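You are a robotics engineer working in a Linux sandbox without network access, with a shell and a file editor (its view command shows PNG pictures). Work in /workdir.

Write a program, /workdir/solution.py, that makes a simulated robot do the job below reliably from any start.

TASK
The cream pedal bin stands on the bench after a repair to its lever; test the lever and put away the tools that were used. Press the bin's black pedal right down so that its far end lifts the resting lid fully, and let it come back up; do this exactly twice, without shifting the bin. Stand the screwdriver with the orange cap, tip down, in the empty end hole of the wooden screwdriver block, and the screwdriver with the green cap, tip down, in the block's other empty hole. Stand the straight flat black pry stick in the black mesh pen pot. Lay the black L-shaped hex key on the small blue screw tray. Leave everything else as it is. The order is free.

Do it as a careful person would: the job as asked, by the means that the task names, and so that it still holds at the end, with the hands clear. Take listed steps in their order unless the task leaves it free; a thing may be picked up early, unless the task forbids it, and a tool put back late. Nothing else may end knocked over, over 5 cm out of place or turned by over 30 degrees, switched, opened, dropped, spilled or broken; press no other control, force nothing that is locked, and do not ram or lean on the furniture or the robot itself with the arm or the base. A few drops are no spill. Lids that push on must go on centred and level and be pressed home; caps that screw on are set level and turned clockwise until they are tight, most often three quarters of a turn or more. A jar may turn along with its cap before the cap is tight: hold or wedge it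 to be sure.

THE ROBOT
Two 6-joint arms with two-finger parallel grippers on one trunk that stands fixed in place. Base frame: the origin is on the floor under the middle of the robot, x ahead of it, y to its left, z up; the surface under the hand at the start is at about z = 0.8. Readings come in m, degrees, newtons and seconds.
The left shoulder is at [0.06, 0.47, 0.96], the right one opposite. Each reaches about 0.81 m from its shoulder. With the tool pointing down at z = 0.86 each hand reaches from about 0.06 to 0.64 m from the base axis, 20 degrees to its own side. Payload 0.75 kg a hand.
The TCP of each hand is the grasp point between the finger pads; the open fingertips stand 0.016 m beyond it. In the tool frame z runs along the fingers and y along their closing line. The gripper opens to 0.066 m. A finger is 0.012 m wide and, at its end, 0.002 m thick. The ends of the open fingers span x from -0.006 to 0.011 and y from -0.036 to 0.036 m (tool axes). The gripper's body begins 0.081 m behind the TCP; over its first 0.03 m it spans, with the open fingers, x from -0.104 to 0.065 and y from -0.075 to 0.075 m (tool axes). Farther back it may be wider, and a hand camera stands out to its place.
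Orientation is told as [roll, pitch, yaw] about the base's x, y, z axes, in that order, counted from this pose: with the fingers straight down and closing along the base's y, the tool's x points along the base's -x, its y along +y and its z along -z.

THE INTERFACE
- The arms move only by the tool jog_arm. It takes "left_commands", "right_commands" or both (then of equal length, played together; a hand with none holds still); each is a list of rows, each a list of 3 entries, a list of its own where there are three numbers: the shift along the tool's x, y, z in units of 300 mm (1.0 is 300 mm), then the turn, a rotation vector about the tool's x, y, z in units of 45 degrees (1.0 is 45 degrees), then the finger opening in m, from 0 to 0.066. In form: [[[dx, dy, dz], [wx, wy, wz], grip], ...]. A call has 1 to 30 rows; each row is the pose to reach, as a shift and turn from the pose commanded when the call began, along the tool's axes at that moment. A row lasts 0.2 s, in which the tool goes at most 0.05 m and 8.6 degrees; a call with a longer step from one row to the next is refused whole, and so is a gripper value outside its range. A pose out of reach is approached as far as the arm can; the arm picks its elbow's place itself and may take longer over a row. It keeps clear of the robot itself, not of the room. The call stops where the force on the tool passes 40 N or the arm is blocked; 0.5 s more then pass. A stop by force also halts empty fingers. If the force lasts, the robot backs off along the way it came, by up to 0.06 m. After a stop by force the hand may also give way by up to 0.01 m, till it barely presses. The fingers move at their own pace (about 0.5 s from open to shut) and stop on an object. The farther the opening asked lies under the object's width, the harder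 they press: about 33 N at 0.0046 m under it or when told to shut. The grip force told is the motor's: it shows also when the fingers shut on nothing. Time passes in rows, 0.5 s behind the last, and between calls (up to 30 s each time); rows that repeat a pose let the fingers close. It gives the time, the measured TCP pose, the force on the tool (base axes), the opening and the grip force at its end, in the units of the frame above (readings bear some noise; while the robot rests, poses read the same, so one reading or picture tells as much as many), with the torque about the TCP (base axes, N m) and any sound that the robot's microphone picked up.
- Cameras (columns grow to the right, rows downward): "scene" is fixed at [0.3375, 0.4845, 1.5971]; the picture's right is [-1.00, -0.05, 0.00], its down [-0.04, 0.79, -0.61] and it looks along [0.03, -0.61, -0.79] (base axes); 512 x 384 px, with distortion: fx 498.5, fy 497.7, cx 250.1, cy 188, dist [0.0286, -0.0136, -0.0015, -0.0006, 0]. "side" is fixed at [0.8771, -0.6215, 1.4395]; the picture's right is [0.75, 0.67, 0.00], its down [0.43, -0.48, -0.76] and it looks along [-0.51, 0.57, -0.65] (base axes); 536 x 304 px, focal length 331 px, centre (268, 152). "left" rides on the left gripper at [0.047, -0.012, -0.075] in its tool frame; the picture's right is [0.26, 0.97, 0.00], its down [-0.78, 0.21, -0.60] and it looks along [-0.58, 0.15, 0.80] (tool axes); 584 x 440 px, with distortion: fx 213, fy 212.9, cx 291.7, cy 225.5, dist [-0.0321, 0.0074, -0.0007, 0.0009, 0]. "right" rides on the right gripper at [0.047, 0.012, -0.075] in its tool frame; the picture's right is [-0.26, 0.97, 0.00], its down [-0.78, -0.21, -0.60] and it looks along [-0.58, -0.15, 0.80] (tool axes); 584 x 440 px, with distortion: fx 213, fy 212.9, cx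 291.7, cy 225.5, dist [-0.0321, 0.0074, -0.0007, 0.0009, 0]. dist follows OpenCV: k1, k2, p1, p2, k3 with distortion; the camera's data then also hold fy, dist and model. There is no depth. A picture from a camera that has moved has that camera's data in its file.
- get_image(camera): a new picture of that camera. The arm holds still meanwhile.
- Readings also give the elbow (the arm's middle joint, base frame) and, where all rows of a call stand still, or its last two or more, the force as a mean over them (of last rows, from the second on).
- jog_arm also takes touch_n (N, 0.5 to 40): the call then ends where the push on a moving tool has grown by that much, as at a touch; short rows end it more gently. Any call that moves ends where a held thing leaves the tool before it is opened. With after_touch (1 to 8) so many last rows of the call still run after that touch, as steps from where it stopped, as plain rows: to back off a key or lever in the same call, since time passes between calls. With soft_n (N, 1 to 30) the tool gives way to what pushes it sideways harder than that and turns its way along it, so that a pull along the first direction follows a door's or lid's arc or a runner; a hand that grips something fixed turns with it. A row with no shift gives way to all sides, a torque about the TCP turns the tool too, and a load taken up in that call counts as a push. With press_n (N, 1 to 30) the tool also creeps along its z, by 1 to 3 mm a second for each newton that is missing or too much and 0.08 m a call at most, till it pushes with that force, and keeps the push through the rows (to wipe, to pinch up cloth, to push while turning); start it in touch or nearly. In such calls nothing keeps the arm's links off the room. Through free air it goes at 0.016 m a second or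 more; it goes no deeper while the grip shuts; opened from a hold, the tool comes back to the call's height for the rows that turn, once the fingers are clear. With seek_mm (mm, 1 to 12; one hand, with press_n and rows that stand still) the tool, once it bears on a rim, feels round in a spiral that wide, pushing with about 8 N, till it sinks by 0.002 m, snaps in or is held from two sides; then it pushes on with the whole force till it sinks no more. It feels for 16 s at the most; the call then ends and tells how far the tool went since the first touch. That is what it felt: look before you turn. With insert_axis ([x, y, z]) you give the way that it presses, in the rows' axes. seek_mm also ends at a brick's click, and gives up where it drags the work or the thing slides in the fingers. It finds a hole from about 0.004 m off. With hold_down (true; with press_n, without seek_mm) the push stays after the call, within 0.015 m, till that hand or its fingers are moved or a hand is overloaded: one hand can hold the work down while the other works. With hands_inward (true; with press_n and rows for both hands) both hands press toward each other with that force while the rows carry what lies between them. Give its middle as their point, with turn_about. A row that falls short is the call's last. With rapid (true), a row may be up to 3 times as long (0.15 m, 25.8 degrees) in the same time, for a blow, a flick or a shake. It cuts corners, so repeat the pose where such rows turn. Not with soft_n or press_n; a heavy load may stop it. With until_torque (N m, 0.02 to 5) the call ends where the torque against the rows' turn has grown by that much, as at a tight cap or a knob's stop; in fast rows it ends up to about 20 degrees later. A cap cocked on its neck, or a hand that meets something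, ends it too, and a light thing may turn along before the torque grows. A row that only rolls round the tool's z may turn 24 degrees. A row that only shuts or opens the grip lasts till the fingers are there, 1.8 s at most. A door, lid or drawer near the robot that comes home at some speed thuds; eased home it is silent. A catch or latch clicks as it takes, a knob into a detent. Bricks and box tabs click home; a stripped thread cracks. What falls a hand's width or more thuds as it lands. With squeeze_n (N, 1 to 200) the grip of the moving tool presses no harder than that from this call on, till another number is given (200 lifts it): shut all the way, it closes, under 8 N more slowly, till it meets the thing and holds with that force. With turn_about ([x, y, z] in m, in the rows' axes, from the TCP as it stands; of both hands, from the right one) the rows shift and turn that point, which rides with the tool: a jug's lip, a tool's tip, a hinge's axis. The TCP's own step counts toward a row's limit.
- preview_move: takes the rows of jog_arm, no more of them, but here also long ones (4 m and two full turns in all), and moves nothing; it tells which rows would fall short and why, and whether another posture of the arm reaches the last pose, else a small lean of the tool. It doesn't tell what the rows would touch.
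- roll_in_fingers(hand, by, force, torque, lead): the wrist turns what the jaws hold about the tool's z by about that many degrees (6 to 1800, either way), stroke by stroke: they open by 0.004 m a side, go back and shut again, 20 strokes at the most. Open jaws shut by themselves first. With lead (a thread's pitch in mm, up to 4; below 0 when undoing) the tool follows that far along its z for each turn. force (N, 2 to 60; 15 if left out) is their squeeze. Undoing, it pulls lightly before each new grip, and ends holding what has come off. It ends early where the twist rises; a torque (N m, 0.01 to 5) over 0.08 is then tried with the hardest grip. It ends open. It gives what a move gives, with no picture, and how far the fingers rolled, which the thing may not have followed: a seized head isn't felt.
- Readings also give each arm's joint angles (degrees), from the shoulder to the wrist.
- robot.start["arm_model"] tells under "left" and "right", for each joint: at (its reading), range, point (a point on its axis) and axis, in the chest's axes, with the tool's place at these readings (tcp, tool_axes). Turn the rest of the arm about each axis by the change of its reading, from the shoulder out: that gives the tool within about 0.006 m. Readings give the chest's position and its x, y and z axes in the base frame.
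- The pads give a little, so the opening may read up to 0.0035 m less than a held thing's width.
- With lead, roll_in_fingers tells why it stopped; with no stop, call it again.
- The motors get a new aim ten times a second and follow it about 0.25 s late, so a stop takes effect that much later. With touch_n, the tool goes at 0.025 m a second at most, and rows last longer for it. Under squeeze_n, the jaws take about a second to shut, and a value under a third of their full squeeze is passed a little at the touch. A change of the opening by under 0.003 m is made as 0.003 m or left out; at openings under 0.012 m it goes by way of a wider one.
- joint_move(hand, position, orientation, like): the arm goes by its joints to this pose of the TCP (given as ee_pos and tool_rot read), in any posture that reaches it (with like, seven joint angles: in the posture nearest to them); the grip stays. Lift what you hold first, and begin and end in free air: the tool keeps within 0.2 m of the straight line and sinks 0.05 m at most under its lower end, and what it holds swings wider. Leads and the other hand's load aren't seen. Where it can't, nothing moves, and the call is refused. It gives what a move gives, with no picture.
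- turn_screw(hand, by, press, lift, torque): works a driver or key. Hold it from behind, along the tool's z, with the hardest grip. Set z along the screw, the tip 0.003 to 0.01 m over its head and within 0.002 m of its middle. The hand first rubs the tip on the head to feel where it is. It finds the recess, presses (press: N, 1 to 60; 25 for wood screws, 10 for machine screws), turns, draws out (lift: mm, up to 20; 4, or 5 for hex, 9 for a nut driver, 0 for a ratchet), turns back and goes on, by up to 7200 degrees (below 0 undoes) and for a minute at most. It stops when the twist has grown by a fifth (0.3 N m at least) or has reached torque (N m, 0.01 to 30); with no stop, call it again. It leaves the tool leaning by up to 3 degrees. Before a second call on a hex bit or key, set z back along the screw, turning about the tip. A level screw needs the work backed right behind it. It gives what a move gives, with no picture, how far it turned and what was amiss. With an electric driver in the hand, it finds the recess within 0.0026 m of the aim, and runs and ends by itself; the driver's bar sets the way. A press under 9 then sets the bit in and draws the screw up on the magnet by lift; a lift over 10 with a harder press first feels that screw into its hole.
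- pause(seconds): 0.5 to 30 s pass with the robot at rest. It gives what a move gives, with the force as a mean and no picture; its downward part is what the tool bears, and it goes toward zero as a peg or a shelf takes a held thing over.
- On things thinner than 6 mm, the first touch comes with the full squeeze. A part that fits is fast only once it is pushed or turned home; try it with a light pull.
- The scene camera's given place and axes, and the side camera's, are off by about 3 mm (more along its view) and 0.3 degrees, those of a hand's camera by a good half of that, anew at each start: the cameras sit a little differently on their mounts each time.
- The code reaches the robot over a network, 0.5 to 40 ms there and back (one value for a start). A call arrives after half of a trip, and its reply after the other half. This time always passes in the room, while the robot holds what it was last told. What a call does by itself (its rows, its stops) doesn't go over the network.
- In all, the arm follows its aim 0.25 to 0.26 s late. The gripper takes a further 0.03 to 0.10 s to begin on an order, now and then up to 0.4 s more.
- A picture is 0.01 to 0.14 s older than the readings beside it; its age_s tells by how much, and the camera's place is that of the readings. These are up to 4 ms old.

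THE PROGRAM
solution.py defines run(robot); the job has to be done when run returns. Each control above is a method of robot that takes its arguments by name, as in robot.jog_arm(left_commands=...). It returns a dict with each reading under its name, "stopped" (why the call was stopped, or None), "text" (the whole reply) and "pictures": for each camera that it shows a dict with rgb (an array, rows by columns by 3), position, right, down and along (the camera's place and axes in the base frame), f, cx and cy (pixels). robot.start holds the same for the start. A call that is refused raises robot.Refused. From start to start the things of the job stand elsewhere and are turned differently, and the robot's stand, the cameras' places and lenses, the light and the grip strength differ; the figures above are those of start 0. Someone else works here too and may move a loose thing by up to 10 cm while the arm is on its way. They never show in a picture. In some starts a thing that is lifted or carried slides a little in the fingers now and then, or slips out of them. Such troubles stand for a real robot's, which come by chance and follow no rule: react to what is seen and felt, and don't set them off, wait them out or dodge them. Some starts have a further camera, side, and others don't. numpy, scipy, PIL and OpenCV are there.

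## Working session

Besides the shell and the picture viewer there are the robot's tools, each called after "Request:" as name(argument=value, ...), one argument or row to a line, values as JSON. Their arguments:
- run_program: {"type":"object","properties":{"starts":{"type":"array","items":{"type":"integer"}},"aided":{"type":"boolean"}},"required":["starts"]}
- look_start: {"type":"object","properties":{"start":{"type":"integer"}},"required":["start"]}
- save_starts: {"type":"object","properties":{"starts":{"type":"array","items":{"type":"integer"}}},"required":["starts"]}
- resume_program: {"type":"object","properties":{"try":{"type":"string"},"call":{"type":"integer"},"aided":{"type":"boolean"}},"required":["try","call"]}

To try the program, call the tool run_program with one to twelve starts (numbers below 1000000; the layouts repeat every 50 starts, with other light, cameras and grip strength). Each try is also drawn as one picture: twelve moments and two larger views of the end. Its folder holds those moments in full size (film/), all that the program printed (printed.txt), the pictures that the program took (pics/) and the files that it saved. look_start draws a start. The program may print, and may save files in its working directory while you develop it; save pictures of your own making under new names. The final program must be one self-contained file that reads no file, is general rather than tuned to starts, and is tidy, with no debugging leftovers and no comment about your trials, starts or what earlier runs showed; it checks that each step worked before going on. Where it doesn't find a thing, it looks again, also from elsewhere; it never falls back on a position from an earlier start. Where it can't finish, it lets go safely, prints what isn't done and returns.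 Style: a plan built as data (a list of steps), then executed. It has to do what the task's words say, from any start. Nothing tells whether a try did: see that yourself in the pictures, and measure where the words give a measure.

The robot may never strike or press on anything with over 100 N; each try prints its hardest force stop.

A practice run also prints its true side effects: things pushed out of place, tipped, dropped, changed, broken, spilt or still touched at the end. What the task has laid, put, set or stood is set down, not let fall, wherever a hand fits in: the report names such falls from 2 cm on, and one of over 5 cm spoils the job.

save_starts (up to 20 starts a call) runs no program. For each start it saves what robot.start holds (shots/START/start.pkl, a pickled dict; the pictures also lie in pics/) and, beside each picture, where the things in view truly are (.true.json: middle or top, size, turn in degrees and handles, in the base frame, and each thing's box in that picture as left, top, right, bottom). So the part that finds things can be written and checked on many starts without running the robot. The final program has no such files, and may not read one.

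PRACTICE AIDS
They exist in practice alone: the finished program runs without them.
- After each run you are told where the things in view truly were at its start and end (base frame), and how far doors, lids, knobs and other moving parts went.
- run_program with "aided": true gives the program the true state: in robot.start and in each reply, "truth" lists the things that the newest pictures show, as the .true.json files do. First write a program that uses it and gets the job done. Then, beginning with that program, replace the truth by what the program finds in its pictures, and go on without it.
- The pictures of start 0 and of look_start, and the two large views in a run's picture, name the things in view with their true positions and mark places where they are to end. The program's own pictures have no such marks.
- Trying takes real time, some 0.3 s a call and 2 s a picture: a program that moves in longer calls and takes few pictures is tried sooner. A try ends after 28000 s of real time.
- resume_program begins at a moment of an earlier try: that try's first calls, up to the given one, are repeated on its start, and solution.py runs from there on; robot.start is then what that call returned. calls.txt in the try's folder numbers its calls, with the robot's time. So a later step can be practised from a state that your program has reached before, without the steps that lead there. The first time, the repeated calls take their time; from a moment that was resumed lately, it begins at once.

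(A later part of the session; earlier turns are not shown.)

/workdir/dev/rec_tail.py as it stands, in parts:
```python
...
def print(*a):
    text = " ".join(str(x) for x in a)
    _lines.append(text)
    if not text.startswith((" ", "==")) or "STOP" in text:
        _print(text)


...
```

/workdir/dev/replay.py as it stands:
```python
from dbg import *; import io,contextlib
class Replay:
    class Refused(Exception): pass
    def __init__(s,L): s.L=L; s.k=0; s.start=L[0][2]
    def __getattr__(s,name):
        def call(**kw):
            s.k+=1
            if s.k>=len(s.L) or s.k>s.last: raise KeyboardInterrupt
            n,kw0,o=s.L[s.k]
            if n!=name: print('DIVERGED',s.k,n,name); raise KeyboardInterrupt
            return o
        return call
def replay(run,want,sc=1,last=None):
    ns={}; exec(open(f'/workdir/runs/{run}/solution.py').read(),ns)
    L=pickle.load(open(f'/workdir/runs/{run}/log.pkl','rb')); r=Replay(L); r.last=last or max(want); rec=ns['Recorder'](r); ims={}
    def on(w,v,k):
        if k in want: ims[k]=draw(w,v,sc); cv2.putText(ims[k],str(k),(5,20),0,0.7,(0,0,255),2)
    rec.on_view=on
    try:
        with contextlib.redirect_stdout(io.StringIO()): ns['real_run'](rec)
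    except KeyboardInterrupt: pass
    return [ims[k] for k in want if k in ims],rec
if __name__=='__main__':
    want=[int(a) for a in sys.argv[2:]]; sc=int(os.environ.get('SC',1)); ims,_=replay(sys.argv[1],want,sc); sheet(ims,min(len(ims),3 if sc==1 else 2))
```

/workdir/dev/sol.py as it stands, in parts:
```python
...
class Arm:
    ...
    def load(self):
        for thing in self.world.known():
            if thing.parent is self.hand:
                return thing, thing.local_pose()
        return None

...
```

View /workdir/dev/s0.png

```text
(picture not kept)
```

```bash
cd /workdir; cat runs/022_start182/printed.txt; grep -v -E "      (settle)" runs/022_start182/debug.txt | awk '/lay the hex/{f=1} !f' | cut -c1-200; echo ......; grep -v -E "      (settle)" runs/022_start182/debug.txt | tac | awk '/press the pedal/{print; exit} {print}' | tac | cut -c1-200
```

```text
Trouble while trying to press the pedal the first time: the pedal was not felt to go right down.
Trouble while trying to press the pedal the second time: the pedal was not seen to come back up.
   STOP stopped in row 1 (right hand): the force on the tool passed its limit at 42 N (the readings are from after the stop); the commanded pose is now the me
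Trouble while trying to lay the hex key on the screw tray: the right arm stopped in row 1 (right hand): the force on the tool passed its limit at 42 N (the readings are from after the stop); the commanded pose is now the measured one.
   STOP stopped in row 3 (right hand): it sank and bears again, or is held from two sides; the commanded pose is now the measured one
   [0] left ?scre-0.00 ?bloc-0.00 ?oran+1.00 ?gree+0.82 ?pen +0.75 ?bin+1.00 ?pry +0.79 ?hex -0.00
   [0] right oran 0.7/1.0/1 gree 0.9/0.9/3 pen  0.2/1.0/1 pry  0.5/1.0/0 ?scre+0.88 ?bloc-0.00 ?gree+1.00 ?pen +0.75 ?pry +0.79 ?hex +0.91
== look over the bench
   [3] right scre 0.4/1.0/1 oran 0.9/0.9/1 gree 0.9/1.0/1 pen  0.3/0.9/0 pry  0.7/1.0/0 hex  0.9/1.0/1 ?bloc+0.97 ?pen +0.75 ?pry +0.84
   [5] right scre 1.0/1.0/1 bloc 0.9/0.9/1 blue 0.9/1.0/3 yell 0.9/1.0/3 gree 0.3/1.0/0 pen  0.3/1.0/0 bin 0.3/0.9/0 hex  0.5/1.0/0 ?pen +0.75 ?pry -0.84
   [7] right scre 0.9/1.0/0 bloc 0.3/1.0/1 gree 0.4/0.9/0 hex  0.4/1.0/1 ?pen -0.75 ?pry -0.84
   [10] left oran 0.9/1.0/0 gree 0.9/1.0/0 pen  0.5/1.0/0 bin 0.4/0.9/0 pry  0.8/1.0/0 ?pen +0.79 ?pry +0.85
   [12] left bloc 0.9/1.0/1 blue 0.5/1.0/1 yell 0.5/1.0/1 pen  0.5/1.0/0 bin 0.6/0.9/1 ?pen +0.79
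   [14] left bloc 0.2/1.0/1 oran 0.4/0.9/0 pen  0.4/1.0/0 bin 0.2/0.9/0 pry  0.2/1.0/0 ?pen +0.79
== press the pedal the first time
   press cost 3.16 right [ 0.59  0.49 -0.64] [ 0.64 -0.77  0.  ] [-0.006 -0.028  0.044]
   [18] right pen  0.3/1.0/2 bin 0.3/1.0/0 ?pen +0.79
   [22] right ?pen -0.79
      low [-0.8 -0.2 -4.7] trail -1.7 [-17.9 -20.    3.1]
      low [-0.7  0.3 -6.4] trail -0.4 [-11.1 -12.6   4.6]
      low [-0.1  1.3 -5.9] trail 3.1 [-0.6 -0.8  4.6]
      low [ 0.   1.7 -7.2] trail 4.8 [4.5 3.  5.6]
      low [-0.3  1.4 -9.4] trail 5.6 [3.3 3.6 5.2]
      low [ -1.    0.8 -12.8] trail 5.2 [2.7 3.3 5.6]
      low [ -0.5   1.  -16.1] trail 4.9 [5.  3.1 6.6]
      low [  0.4   1.7 -16.3] trail 7.7 [8.8 7.6 5.2]
      low [  0.8   2.1 -16.4] trail 10.6 [10.   9.4  6.5]
      low [  0.7   2.6 -16.5] trail 13.5 [11.5 10.5  7.8]
      low [  1.1   3.1 -16.6] trail 16.4 [13.2 11.  10.3]
      low [  1.1   3.2 -16.6] trail 19.4 [15.1 13.6  9.8]
      low [  1.1   3.2 -16.6] trail 22.4 [15.4 14.6 10.6]
      low [  1.1   3.2 -16.7] trail 25.3 [11.3 11.1 11.7]
      low [  1.2   3.1 -17.4] trail 27.6 [14.8 13.2 10.5]
      low [  1.2   3.  -17.8] trail 30.2 [15.9 15.6 11.1]
      low [  0.9   3.  -18.1] trail 32.9 [12.4 11.6 12.7]
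      low [  1.1   3.3 -18.5] trail 35.5 [11.7 10.7 13.7]
      low [  0.8   3.1 -19.4] trail 37.6 [ 9.2  8.  14.6]
      low [  1.2   3.2 -19.9] trail 40.1 [ 8.9  7.1 15.5]
      low [  0.9   3.1 -21.2] trail 41.8 [ 6.1  3.2 15.3]
      low [  0.8   3.  -21.7] trail 44.3 [ 4.4  4.4 16.4]
      low [  0.9   3.1 -22.9] trail 46.1 [ 8.1  5.8 16. ]
Trouble while trying to press the pedal the first time: the pedal was not felt to go right down.
== press the pedal the second time
   press cost 3.19 right [ 0.59  0.49 -0.64] [ 0.64 -0.77  0.  ] [-0.006 -0.028  0.044]
   [56] right pen  0.3/1.0/0 bin 0.3/1.0/0 ?pen +0.79
   [62] right ?pen -0.79
      low [-0.6 -0.4 -4.8] trail -1.8 [-12.3 -12.2   3.9]
      low [-0.2  0.4 -4.3] trail 1.7 [3.7 3.  6. ]
      low [-1.2  0.3 -7.3] trail 1.7 [5.  2.9 6. ]
      low [-1.6  0.2 -9.8] trail 2.2 [2.8 4.2 5.4]
      low [ -2.1  -0.1 -14.8] trail 0.2 [-6.6 -5.7  5.6]
      low [ -1.1   0.4 -15. ] trail 3.0 [-16.5 -16.    7.8]
      low [ -1.1   1.3 -14.8] trail 6.2 [-1.4 -0.9  7.1]
      low [ -0.4   2.1 -15. ] trail 9.0 [7.3 8.6 8.1]
      low [ -0.2   2.4 -15.1] trail 11.9 [ 5.2  4.5 10.1]
      low [  0.2   2.7 -15.3] trail 14.7 [3.8 4.3 9.7]
      low [  0.5   3.1 -15.3] trail 17.7 [10.1 10.1 10.6]
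      low [  0.6   3.2 -15.4] trail 20.6 [11.8 11.  11. ]
      low [  0.7   3.2 -16.2] trail 22.8 [14.5 13.8 11. ]
      low [  0.7   3.2 -16.4] trail 25.6 [11.4  9.9 12.6]
      low [  0.7   3.2 -17.3] trail 27.7 [12.3 11.3 12.3]
      low [  0.7   3.3 -17.6] trail 30.4 [ 8.8  7.4 13.8]
      low [  0.6   3.4 -17.7] trail 33.3 [ 4.4  3.8 15. ]
      low [  0.5   3.3 -20.2] trail 33.8 [13.9 13.6 10.9]
      low [  0.5   3.2 -20.4] trail 36.6 [-3.5 -2.3 17. ]
      low [  0.4   3.4 -21.3] trail 38.7 [ 6.8  5.7 15.8]
      low [  0.3   3.4 -22.8] trail 40.2 [ 7.4  7.2 15. ]
      low [  0.3   3.3 -24.7] trail 41.3 [-4.2 -3.3 18.2]
      low [ -0.    2.9 -29.1] trail 39.9 [-2.  -2.  17.4]
      low [ -0.6   2.1 -36.9] trail 35.1 [-2.6 -2.  15.4]
      low [ -0.8   2.3 -43.3] trail 31.7 [-13.8 -14.4  18.9]
      low [ -0.    3.2 -43.3] trail 34.7 [-14.4 -12.9  20.7]
      low [  0.3   3.8 -43.2] trail 37.8 [-3.5 -4.5 19. ]
      low [  0.4   4.3 -43.1] trail 40.9 [ 5.2  3.4 16.7]
   [100] right pen  0.2/0.7/4 bin 0.2/0.7/0!! ?pen +0.79
Trouble while trying to press the pedal the second time: the pedal was not seen to come back up.
......
== press the pedal the first time
   press cost 3.26 right [ 0.59  0.49 -0.64] [ 0.64 -0.77  0.  ] [-0.006 -0.028  0.044]
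   [401] right pen  0.4/1.0/0 bin 0.3/1.0/0 pry  0.5/0.9/3!! pry  0.5/0.9/3 ?pen +0.79
   [407] right ?pen -0.79
      low [-0.7 -0.5 -7.2] trail -4.2 [-12.4 -13.4   3.6]
      low [-0.7  0.4 -7.8] trail -1.8 [-3.9 -3.9  5.5]
      low [-0.3  0.8 -8.6] trail 0.4 [3.8 3.6 5.9]
      low [ -0.3   0.9 -10.9] trail 1.1 [2.8 3.9 5.3]
      low [ -1.5   0.1 -15.4] trail -0.4 [3.2 4.  5.5]
      low [ -1.5   0.4 -16.3] trail 1.7 [-15.6 -17.1   7.7]
      low [ -0.5   0.9 -16.3] trail 4.7 [-7.3 -8.1  7.8]
      low [ -0.2   1.5 -16.3] trail 7.7 [-15.6 -15.8   9. ]
      low [  0.4   2.1 -16.4] trail 10.6 [-4.  -4.6  9.1]
      low [  1.    3.  -16.4] trail 13.6 [ 1.9  1.3 10.5]
      low [  1.3   3.6 -16.5] trail 16.5 [ 8.8  8.4 11.1]
      low [  1.8   3.9 -16.5] trail 19.5 [ 6.8  6.5 12.2]
      low [  2.1   4.3 -16.9] trail 22.1 [ 8.4  6.  11.5]
      low [  1.8   4.4 -17.3] trail 24.7 [ 7.3  6.3 13.2]
      low [  2.    4.4 -18.3] trail 26.7 [ 8.7  8.  14.7]
      low [  1.9   4.2 -19. ] trail 29.0 [ 7.4  7.5 14.7]
      low [  2.    4.4 -19.1] trail 31.9 [ 3.8  3.9 15.6]
      low [  2.    4.3 -20.2] trail 33.8 [ 7.8  6.9 13.8]
      low [  2.    4.4 -20.7] trail 36.3 [ 4.2  3.3 16.4]
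      low [  1.8   4.6 -22.6] trail 37.4 [ 6.1  5.2 16.5]
      low [  1.8   4.4 -24.6] trail 38.4 [ 4.2  4.3 16.2]
      low [  2.    4.6 -27.6] trail 38.4 [ 3.7  3.1 16.8]
      low [  1.6   4.4 -30.5] trail 38.5 [ 8.7  6.4 14.1]
      low [  1.2   3.7 -36.4] trail 35.6 [ 2.5  1.3 14.4]
      low [  0.    2.5 -44.7] trail 30.3 [-15.9 -13.5  16.1]
      low [  1.4   4.3 -44.8] trail 33.2 [-14.4 -13.7  19.3]
      low [  1.5   4.5 -44.9] trail 36.1 [-8.  -7.6 20.3]
      low [  1.8   4.9 -44.9] trail 39.1 [-2.1 -3.2 18.8]
   [445] right pen  0.2/0.7/2 bin 0.2/0.8/0 ?pen +0.79
== lay the hex key on the screw tray
   grasp cost 0.20 right [ 0.01 -0.01 -1.  ] [-1.   -0.   -0.01] [0.016 0.    0.015]
   [450] right scre 0.4/1.0/0 bloc 0.2/0.6/1!! hex  0.9/1.0/0 ?pen -0.79
   [452] right scre 0.4/1.0/1 bloc 0.2/0.6/1!! hex  0.9/0.9/0 ?pen -0.79
      low [-0.7 -0.1 -2.4] trail -0.2 [ 0.5 -0.1  7.2]
      low [-0.4  0.3 -3.8] trail 0.6 [1.8 1.9 7.4]
      low [-0.1  0.6 -5.8] trail 0.7 [1.4 2.2 7.6]
      low [-0.4  0.1 -8.5] trail 0.3 [1.5 1.8 6.5]
      low [ -0.4   0.6 -11.3] trail -0.4 [1.4 1.5 6.6]
      low [ -0.1   0.5 -13.8] trail -0.7 [-0.4  1.1  6.6]
      low [ -0.2   0.8 -14.5] trail 0.8 [-1.2  1.1 10. ]
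      low [ -0.    0.8 -14.6] trail 2.9 [ 4.8  4.8 19.7]
   grip 0.0046 height 1.9
   [471] right bloc 0.4/0.7/0 hex  0.4/1.0/1 ?pen -0.79
   spot cost 0.21
   [473] right scre 0.6/1.0/1 pry  0.1/0.9/0 hex  0.4/1.0/0 ?pen -0.79
   doubt 0.8 True True
   [482] right scre 0.5/1.0/2 pry  0.2/1.0/0 hex  0.4/1.0/0 ?pen -0.79
   miss [ -0.5   1.5 -30. ]
      low [-0.4  0.6 -2.9] trail 0.1 [ 2.3 -0.3  5.6]
      low [-0.3  1.  -6.1] trail -0.1 [-1.6 -1.1  4.8]
      low [ 0.3  1.1 -9.1] trail -0.1 [ 0.1 -1.1  6.4]
      low [  0.6   1.5 -12.4] trail -0.4 [1.9 0.  5.9]
      low [  0.2   1.5 -15.1] trail -0.1 [2.  0.  5.6]
      low [  0.6   1.3 -17.9] trail 0.1 [1.2 2.  5.7]
      low [  0.5   1.6 -20.2] trail 0.8 [2.3 1.2 7. ]
      low [  0.    1.4 -25. ] trail -1.0 [2.6 1.8 5.1]
      low [ -0.3   1.5 -27.7] trail -0.7 [1.1 1.4 6.3]
      low [  0.    1.8 -29.8] trail 0.2 [ 2.9 -0.4  8. ]
      low [  0.7   1.7 -29.9] trail 3.1 [-0.4  0.1 13.1]
      low [  1.1   1.7 -30.4] trail 5.6 [ 5.8  1.5 21.1]
   [496] right scre 0.4/1.0/0 hex  0.4/1.0/0 ?pen -0.79
   rest [-1.3 -0.2 -0. ] first -0.2
   [500] right scre 0.7/1.0/7 bloc 0.8/0.7/1 hex  0.9/1.0/1 ?pen -0.79
   after True [-0.0016  0.022   0.0047] [ 0.95 -0.33  0.  ]
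== take the hands clear
```

```bash
cd /workdir; grep -n "STOP" runs/022_start182/debug.txt; grep -n -B22 -A12 "STOP stopped in row 1" runs/022_start182/debug.txt | cut -c1-200; sed -n 100,116p runs/022_start182/calls.txt | cut -c1-220
```

```text
92:   STOP stopped in row 1 (right hand): the force on the tool passed its limit at 42 N (the readings are from after the stop); the commanded pose is now the me
164:   STOP stopped in row 3 (right hand): it sank and bears again, or is held from two sides; the commanded pose is now the measured one
70-      low [ -0.    3.2 -43.3] trail 34.7 [-14.4 -12.9  20.7]
71-      low [  0.3   3.8 -43.2] trail 37.8 [-3.5 -4.5 19. ]
72-      low [  0.4   4.3 -43.1] trail 40.9 [ 5.2  3.4 16.7]
73-   [100] right pen  0.2/0.7/4 bin 0.2/0.7/0!! ?pen +0.79
74-Trouble while trying to press the pedal the second time: the pedal was not seen to come back up.
75-== lay the hex key on the screw tray
76-   grasp cost 0.00 right [ 0.  0. -1.] [-1.  0. -0.] [ 0.016 -0.     0.014]
77-   [103] right scre 0.8/1.0/3 hex  0.9/1.0/2 ?pen -0.79
78-   clutter {1: np.int64(0), -1: np.int64(68)}
79-   [106] right scre 0.4/1.0/0 bloc 0.1/0.8/1 gree 0.3/1.0/3 hex  0.9/1.0/0 ?pen -0.79
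80-   [108] right scre 0.4/1.0/1 bloc 0.1/0.8/0 hex  0.9/1.0/0 ?pen -0.79
81-      settle [-3.2 -0.2 -1.4] [-0.1  -0.43 -0.53 -0.32  0.13 -0.11]
82-      settle [-0.  -0.2 -0.6] [-0.21 -0.65 -0.38 -0.02 -0.07 -0.36]
83-      low [ 0.1  0.2 -2.9] trail -0.8 [2.4 0.9 7. ]
84-      low [ 0.3  0.4 -4.4] trail -0.1 [2.  1.1 6.4]
85-      low [ 0.1  0.2 -7.3] trail -0.8 [0.6 0.9 7.4]
86-      low [-0.   0.2 -9.6] trail -1.0 [ 1.1 -0.3  6.1]
87-      low [  0.2   0.5 -11.9] trail -1.1 [1.  0.6 5.9]
88-      low [  0.3   0.6 -12.8] trail 0.1 [2.9 2.  7.3]
89-      low [  0.1   0.5 -15. ] trail 0.0 [3.3 0.4 6.4]
90-      low [  0.    0.6 -15.3] trail 1.9 [ 3.2  1.  15.6]
91-      low [  0.3   0.8 -15.4] trail 3.9 [ 2.5  0.5 28.8]
92:   STOP stopped in row 1 (right hand): the force on the tool passed its limit at 42 N (the readings are from after the stop); the commanded pose is now the me
93-Trouble while trying to lay the hex key on the screw tray: the right arm stopped in row 1 (right hand): the force on the tool passed its limit at 42 N (the readings are from after the stop); the co
94-== stand the green screwdriver in the inner hole
95-      settle [ -4.9  -4.  -13.4] [-0.05 -0.79 -0.28 -0.28  0.39 -0.05]
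96-      settle [0.1 0.3 0.2] [-0.06 -0.96 -0.02 -0.35  0.12  0.5 ]
97-      low [ 0.5  0.5 -3.7] trail -1.5 [ 0.  -0.5  6.2]
98-      low [ 0.5  0.8 -5.2] trail -0.6 [0.9 1.6 6.9]
99-      low [ 1.   0.8 -7.5] trail -0.7 [0.2 1.  7.1]
100-      low [  1.    1.2 -10.7] trail -1.6 [ 0.7 -0.2  6.4]
101-      low [  0.6   1.2 -12.7] trail -1.4 [2.5 0.1 7.8]
102-      low [  0.1   0.9 -14.4] trail -0.8 [ 2.3 -0.4  7.1]
103-      low [  0.3   1.1 -16.9] trail -1.1 [1.8 0.9 7.6]
104-      low [  0.1   1.  -18.7] trail -0.6 [1.8 1.4 8.1]
100 133.6 s get_image
101 135.7 s jog_arm
102 141.1 s jog_arm
103 141.1 s get_image
104 146.2 s jog_arm
105 147.4 s jog_arm
106 147.4 s get_image
107 149.2 s jog_arm
108 149.3 s get_image
109 151.4 s jog_arm
110 152.3 s jog_arm
111 153.8 s jog_arm
112 154.8 s jog_arm
113 156.3 s jog_arm
114 157.1 s jog_arm
115 157.8 s jog_arm
116 158.6 s jog_arm
```

```bash
cd /workdir; cat runs/022_start179/printed.txt | cut -c1-200; grep -v -E "      (settle|low)" runs/022_start179/debug.txt | awk '/== lay the hex/{f=1} /== stand/{f=0} f' | cut -c1-170
```

```text
Trouble while trying to lay the hex key on the screw tray: the hex key could not be set down in its place.
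   STOP stopped in row 3 (left hand): it sank and bears again, or is held from two sides; the commanded pose is now the measured one
   STOP stopped in row 3 (left hand): it sank and bears again, or is held from two sides; the commanded pose is now the measured one
Trouble while trying to lay the hex key on the screw tray: the hex key could not be set down in its place.
Trouble while trying to lay the hex key on the screw tray: the hex key did not stay in its place.
== lay the hex key on the screw tray
   grasp cost 0.01 right [-0.  0. -1.] [-1. -0.  0.] [ 0.016 -0.     0.014]
   [96] right scre 0.9/0.9/4 oran 0.4/0.9/1 gree 0.5/1.0/0 hex  0.1/0.1/0!! ?hex -0.83
   clutter {1: np.int64(77), -1: np.int64(0)}
   [99] right oran 0.5/1.0/2 gree 0.7/1.0/0 hex  0.8/0.8/1 ?hex +0.83
   [101] right oran 0.3/1.0/0 gree 0.6/1.0/0 hex  0.8/0.7/5 ?hex +0.83
   grip 0.004 height -0.8
   [118] right oran 0.3/1.0/0 gree 0.5/1.0/0 hex  0.3/1.0/3
   spot cost 0.00
   [121] right scre 0.5/1.0/0 hex  0.3/1.0/1
   doubt 0.9 True True
   [126] right scre 0.5/1.0/0 hex  0.3/1.0/0
   miss [ -0.6   0.1 -30.4]
   [137] right scre 0.3/1.0/1!! scre 0.3/1.0/1 hex  0.3/0.8/2
   rest [  0.6  -1.6 -11.7] first 13.0
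   spot cost 0.00
   [140] right scre 0.5/1.0/0 hex  0.3/1.0/1
   doubt 1.7 True True
   [147] right scre 0.5/1.0/0 hex  0.3/1.0/0
   miss [  0.6   1.7 -31.4]
   [159] right scre 0.5/0.8/1 hex  0.3/1.0/1
   rest [  0.1  -0.4 -10.4] first 10.9
   spot cost 0.00
   [162] right scre 0.5/1.0/2 hex  0.3/1.0/0
   doubt 2.4 True True
   [165] left scre 1.0/1.0/1 bloc 0.2/1.0/0 blue 0.9/1.0/0 yell 0.9/1.0/0 gree 0.7/1.0/3 hex  0.6/0.8/6
   doubt 0.6 True True
   [174] right scre 0.6/0.7/4 hex  0.3/1.0/1
   miss [ -0.5   0.1 -29.3]
   [183] right scre 0.5/1.0/1!! scre 0.5/1.0/1 hex  0.3/1.0/4
   rest [  1.3  -1.2 -13. ] first 15.2
   spot cost 0.68
   [186] right scre 0.6/1.0/0 hex  0.3/1.0/0
   doubt 2.6 True True
   [189] left scre 0.9/1.0/2 bloc 0.8/0.9/0 hex  0.6/0.8/3
   doubt 0.6 True True
   [194] right scre 0.6/1.0/0 hex  0.3/1.0/0
   miss [ -0.8   0.6 -32.9]
   [204] right scre 0.6/1.0/3!! scre 0.6/1.0/3 hex  0.2/1.0/7
   rest [ -0.3   0.9 -12.1] first 15.3
Trouble while trying to lay the hex key on the screw tray: the hex key could not be set down in its place.
== lay the hex key on the screw tray
   grasp cost 0.14 right [-0.   -0.04  1.  ] [-1.  0. -0.] [ 0.004  0.001 -0.013]
   [445] right hex  0.8/0.8/0
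   [447] right hex  0.8/0.8/0
   grip 0.0038 height -0.0
   [464] right hex  0.3/1.0/1
   spot cost 0.07
   [468] right scre 0.6/1.0/14 hex  0.3/1.0/0
   doubt 0.6 True True
   [473] right scre 0.4/1.0/0 hex  0.3/1.0/0
   miss [ -0.3   0.3 -29.7]
   [483] right scre 0.3/0.9/0 hex  0.2/0.3/1!!
   rest [  1.2  -1.6 -13.2] first 13.1
   spot cost 0.04
   [486] right scre 0.6/1.0/2 hex  0.2/0.9/2
   doubt 0.9 True True
   [489] right scre 0.6/1.0/0 hex  0.2/0.9/0
   miss [ -0.6  -0.4 -30.5]
   [500] right scre 0.5/1.0/0 hex  0.2/0.9/1
   rest [-1.5 -1.2 -9.8] first 10.1
   spot cost 0.24
   [504] right scre 0.5/1.0/1 hex  0.3/1.0/0
   doubt 1.5 True True
   [507] right scre 0.5/1.0/0 hex  0.3/1.0/0
   miss [  0.1   0.7 -33. ]
   [520] right scre 0.5/1.0/2 hex  0.3/1.0/1
   rest [-1.1  0.7 -8.2] first 8.8
   spot cost 0.03
   [524] right scre 0.6/1.0/1 hex  0.2/1.0/0
   doubt 2.1 True True
   [527] left scre 0.6/0.9/1 hex  0.6/0.7/3!! hex  0.6/0.7/3
   doubt 1.7 True True
   [536] right scre 0.5/0.8/4 hex  0.2/1.0/2
   miss [ -0.3   1.7 -29.4]
   [545] right scre 0.4/1.0/0!! scre 0.4/1.0/0 hex  0.2/1.0/3
   rest [  1.3   1.4 -10.7] first 13.0
Trouble while trying to lay the hex key on the screw tray: the hex key could not be set down in its place.
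== lay the hex key on the screw tray
   [575] right scre 0.1/1.0/0 bloc 0.8/0.9/1 blue 0.9/1.0/5 yell 0.9/1.0/0 oran 0.9/1.0/1 gree 0.9/1.0/0 hex  0.8/0.8/3 ?hex +0.83
   grasp cost 0.26 right [ 0.02  0.01 -1.  ] [-1.    0.   -0.02] [ 0.004 -0.     0.014]
   [578] right hex  0.9/0.8/2 ?hex +0.83
   [580] right hex  0.8/0.8/1 ?hex +0.83
   grip 0.0038 height -0.4
   [597] right hex  0.2/1.0/6
   spot cost 0.51
   [600] right scre 0.4/1.0/1 hex  0.2/1.0/1
   doubt 0.6 True True
   [605] right scre 0.5/1.0/0 hex  0.2/1.0/0
   miss [  0.9   0.7 -30.6]
   [616] right scre 0.4/1.0/1!! scre 0.4/1.0/1 hex  0.2/0.7/1!!
   rest [  3.4   0.4 -11.7] first 11.7
   spot cost 0.12
   [619] right scre 0.4/1.0/1 hex  0.2/0.7/1
   doubt 0.9 True True
   [624] right scre 0.5/1.0/0 hex  0.2/0.9/1
   miss [ -1.2  -0.6 -30.3]
   [636] right scre 0.5/1.0/1 hex  0.2/1.0/0
   rest [-1.5 -1.6 -8.7] first 8.8
   spot cost 0.14
   [640] right scre 0.5/1.0/0 hex  0.2/1.0/0
   doubt 1.2 True True
   [645] right scre 0.5/1.0/0 hex  0.2/1.0/0
   miss [  0.3   0.2 -31.9]
   [658] right scre 0.5/1.0/2 hex  0.2/1.0/1
   rest [-0.9 -2.7 -7.4] first 7.4
   [662] right scre 0.7/1.0/0 bloc 0.1/0.7/0 hex  0.9/0.2/7!! hex  0.9/0.2/7!!
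   after False [ 0.0011 -0.0251  0.0128] [ 0.93 -0.33  0.13]
   [664] right scre 0.7/1.0/1 bloc 0.4/0.9/0 blue 0.3/1.0/4 yell 0.4/1.0/2 gree 0.2/1.0/0 hex  0.9/1.0/1
   after True [ 0.4328 -0.2569  0.8056] [ 0.35  0.94 -0.01]
Trouble while trying to lay the hex key on the screw tray: the hex key did not stay in its place.
== lay the hex key on the screw tray
   grasp cost 1.47 right [ 0.01 -0.04  1.  ] [ 1.    0.   -0.01] [ 0.008  0.001 -0.013]
   [668] right scre 0.9/1.0/0 hex  0.9/1.0/0
   [670] right scre 0.8/1.0/1 hex  0.9/1.0/0
   grip 0.0046 height 0.8
   [687] right scre 0.2/0.5/0!! hex  0.5/1.0/0
   spot cost 0.24
   [689] right scre 0.3/1.0/4!! scre 0.3/1.0/4 hex  0.5/1.0/0
   doubt 0.6 True True
   [694] right scre 0.6/1.0/0 hex  0.5/1.0/0
   miss [ -0.5  -0.2 -31.8]
   [708] right scre 0.3/1.0/1 hex  0.5/1.0/0
   rest [ 0.  -0.4 -1.1] first 1.0
   [712] right scre 0.7/1.0/4 hex  0.9/1.0/2
   after True [-0.0035 -0.0209  0.0062] [0.94 0.34 0.  ]
== take the hands clear
```

```bash
cd /workdir; ls -d runs/*start29 runs/*start79 runs/*start129 runs/*start179 shots/29 shots/79 2>/dev/null; cat dev/two.py | head -40; ls runs/022_start179/pics | head -30
```

```text
runs/022_start179
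shots/29
from replay import *
ims=[]
for a in sys.argv[1:]:
    run,ks=a.split(':'); ims+=replay(run,[int(k) for k in ks.split(',')],1)[0]
sheet(ims,min(len(ims),3))
000_left.json
000_left.png
000_right.json
000_right.png
000_scene.json
000_scene.png
000_side.json
000_side.png
004_right.json
004_right.png
007_right.json
007_right.png
009_right.json
009_right.png
013_left.json
013_left.png
016_left.json
016_left.png
018_left.json
018_left.png
022_left.json
022_left.png
029_left.json
029_left.png
030_scene.json
030_scene.png
031_side.json
031_side.png
055_scene.json
055_scene.png
```

Request:
look_start(
  start=179,
)

```text
clock: 0.0
left_ee_pos: [0.3021, 0.1859, 1.0851]
left_tool_rot: [0.4, 0.3, 0.0]
left_ft_force: [0.5, -0.3, -0.7]
left_moment: [-0.04, -0.05, -0.01]
left_gripper_width: 0.0659
left_grip_force: 0.0
left_joint angles: [49.6, 3.3, 0.0, 81.2, 0.0, 96.1, 49.5]
left_elbow: [0.1102, 0.4121, 1.2559]
right_ee_pos: [0.2785, -0.0806, 1.0837]
right_tool_rot: [-0.6, 0.3, 0.1]
right_ft_force: [0.2, 0.2, -0.5]
right_moment: [0.01, -0.02, -0.04]
right_gripper_width: 0.0659
right_grip_force: 0.0
right_joint angles: [60.7, 19.2, 0.0, 59.3, 0.0, 102.2, 60.6]
right_elbow: [0.1361, -0.3349, 1.2241]
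chest position: [0.0, -0.0, 0.9599]
chest axes: [[1.0, 0.0, 0.0], [0.0, 1.0, 0.0], [0.0, 0.0, 1.0]]
pictures: runs/023_start179/pics/000_scene.png, runs/023_start179/pics/000_right.png, runs/023_start179/pics/000_left.png, runs/023_start179/pics/000_side.png
```

View /workdir/runs/023_start179/pics/000_right.png

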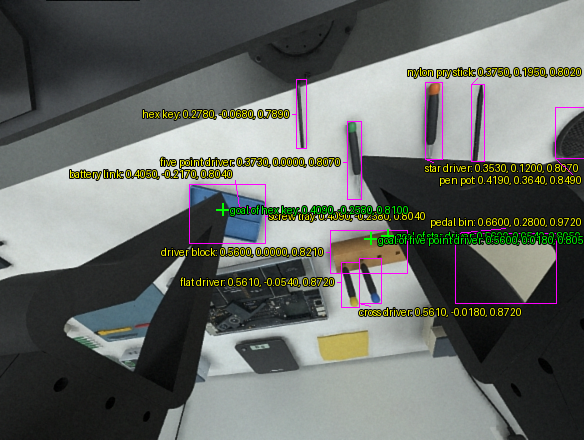

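View /workdir/runs/022_start179/film.png

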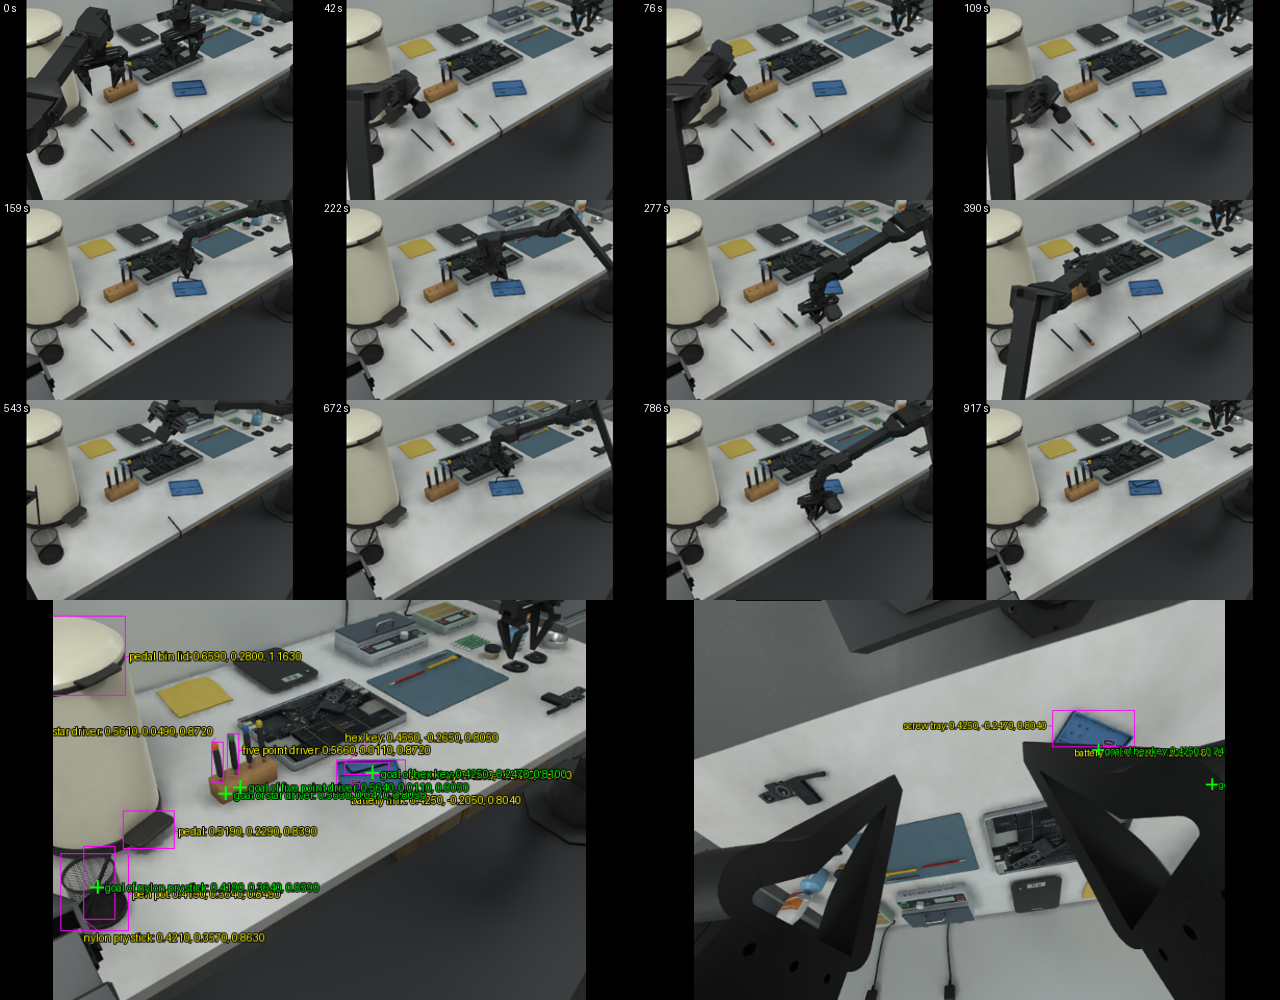

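```bash
cd /workdir; ls shots | sort -n | tr '\n' ' '; echo; python - <<'E'
import json,glob,os
rows=[]
for d in sorted(glob.glob('shots/*'),key=lambda s:int(s.split('/')[1])):
    T={}
    for f in glob.glob(d+'/pics/*.true.json'):
        j=json.load(open(f))
        items=j if isinstance(j,list) else j.get('things',j)
        for t in items:
            T[t['name']]=t
    s=d.split('/')[1]
    def g(n):
        t=T.get(n)
        if not t: return '   -   '
        p=t.get('middle') or t.get('top')
        return '%.3f %6.3f %.3f'%tuple(p)
    print(s.rjust(5),'|',' | '.join(g(n) for n in ('hex key','nylon pry stick','star driver','five point driver')))
E
cat shots/29/pics/000_right.true.json | head -c 1500
```

```text
0 1 2 3 4 5 6 7 8 9 10 11 12 13 14 15 16 17 18 19 20 21 22 23 24 25 26 27 28 29 30 31 32 33 34 35 36 37 38 39 40 41 42 43 44 45 46 47 48 49 50 51 52 53 54 100 1002 77777 
{"time_s": 0.0, "things": [{"name": "star driver", "centre": [0.353, 0.12, 0.807], "size": [0.014, 0.014, 0.135], "yaw": -90.0, "tilt": 90, "foot_top_z": [0.8, 0.814], "box": [404, 85, 417, 164]}, {"name": "orange driver's hole", "top": [0.56, 0.054, 0.805], "size": [0.008, 0.008], "yaw": -90.0}, {"name": "five point driver", "centre": [0.373, 0.0, 0.807], "size": [0.014, 0.014, 0.135], "yaw": -90.0, "tilt": 90, "foot_top_z": [0.8, 0.814], "box": [325, 123, 342, 200]}, {"name": "green driver's hole", "top": [0.56, 0.018, 0.805], "size": [0.008, 0.008], "yaw": -90.0}, {"name": "nylon pry stick", "centre": [0.375, 0.195, 0.802], "size": [0.142, 0.006, 0.004], "yaw": -175.0, "tilt": 0, "foot_top_z": [0.8, 0.804], "box": [451, 88, 460, 168]}, {"name": "pen pot", "centre": [0.419, 0.364, 0.849], "size": [0.08, 0.08, 0.098], "yaw": -86.0, "tilt": 0, "foot_top_z": [0.8, 0.898], "box": [532, 107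, 590, 167]}, {"name": "hex key", "centre": [0.277, -0.071, 0.788], "size": [0.095, 0.036, 0.005], "yaw": 170.0, "tilt": 95, "foot_top_z": [0.77, 0.807], "handles": [[0.286, -0.074, 0.803]], "box": [274, 82, 285, 150]}, {"name": "screw tray", "centre": [0.409, -0.258, 0.804], "size": [0.14, 0.1, 0.009], "yaw": 60.0, "tilt": 0, "foot_top_z": [0.8, 0.809], "box": [172, 185, 248, 244]}, {"name": "pedal", "centre": [0.519, 0.229, 0.839], "handles": [[0.516, 0.228, 0.844]], "moves": "turns", "axis": [0.34, -0.94, 0.0], "pivot": [0.749, 0.312, 0.836], "now": -0.0, "shut_open": [0.0, 6.0]}, {"name": Traceback (most recent call last):
  File "<stdin>", line 16, in <module>
  File "<stdin>", line 16, in <genexpr>
  File "<stdin>", line 15, in g
TypeError: 'NoneType' object is not iterable
```

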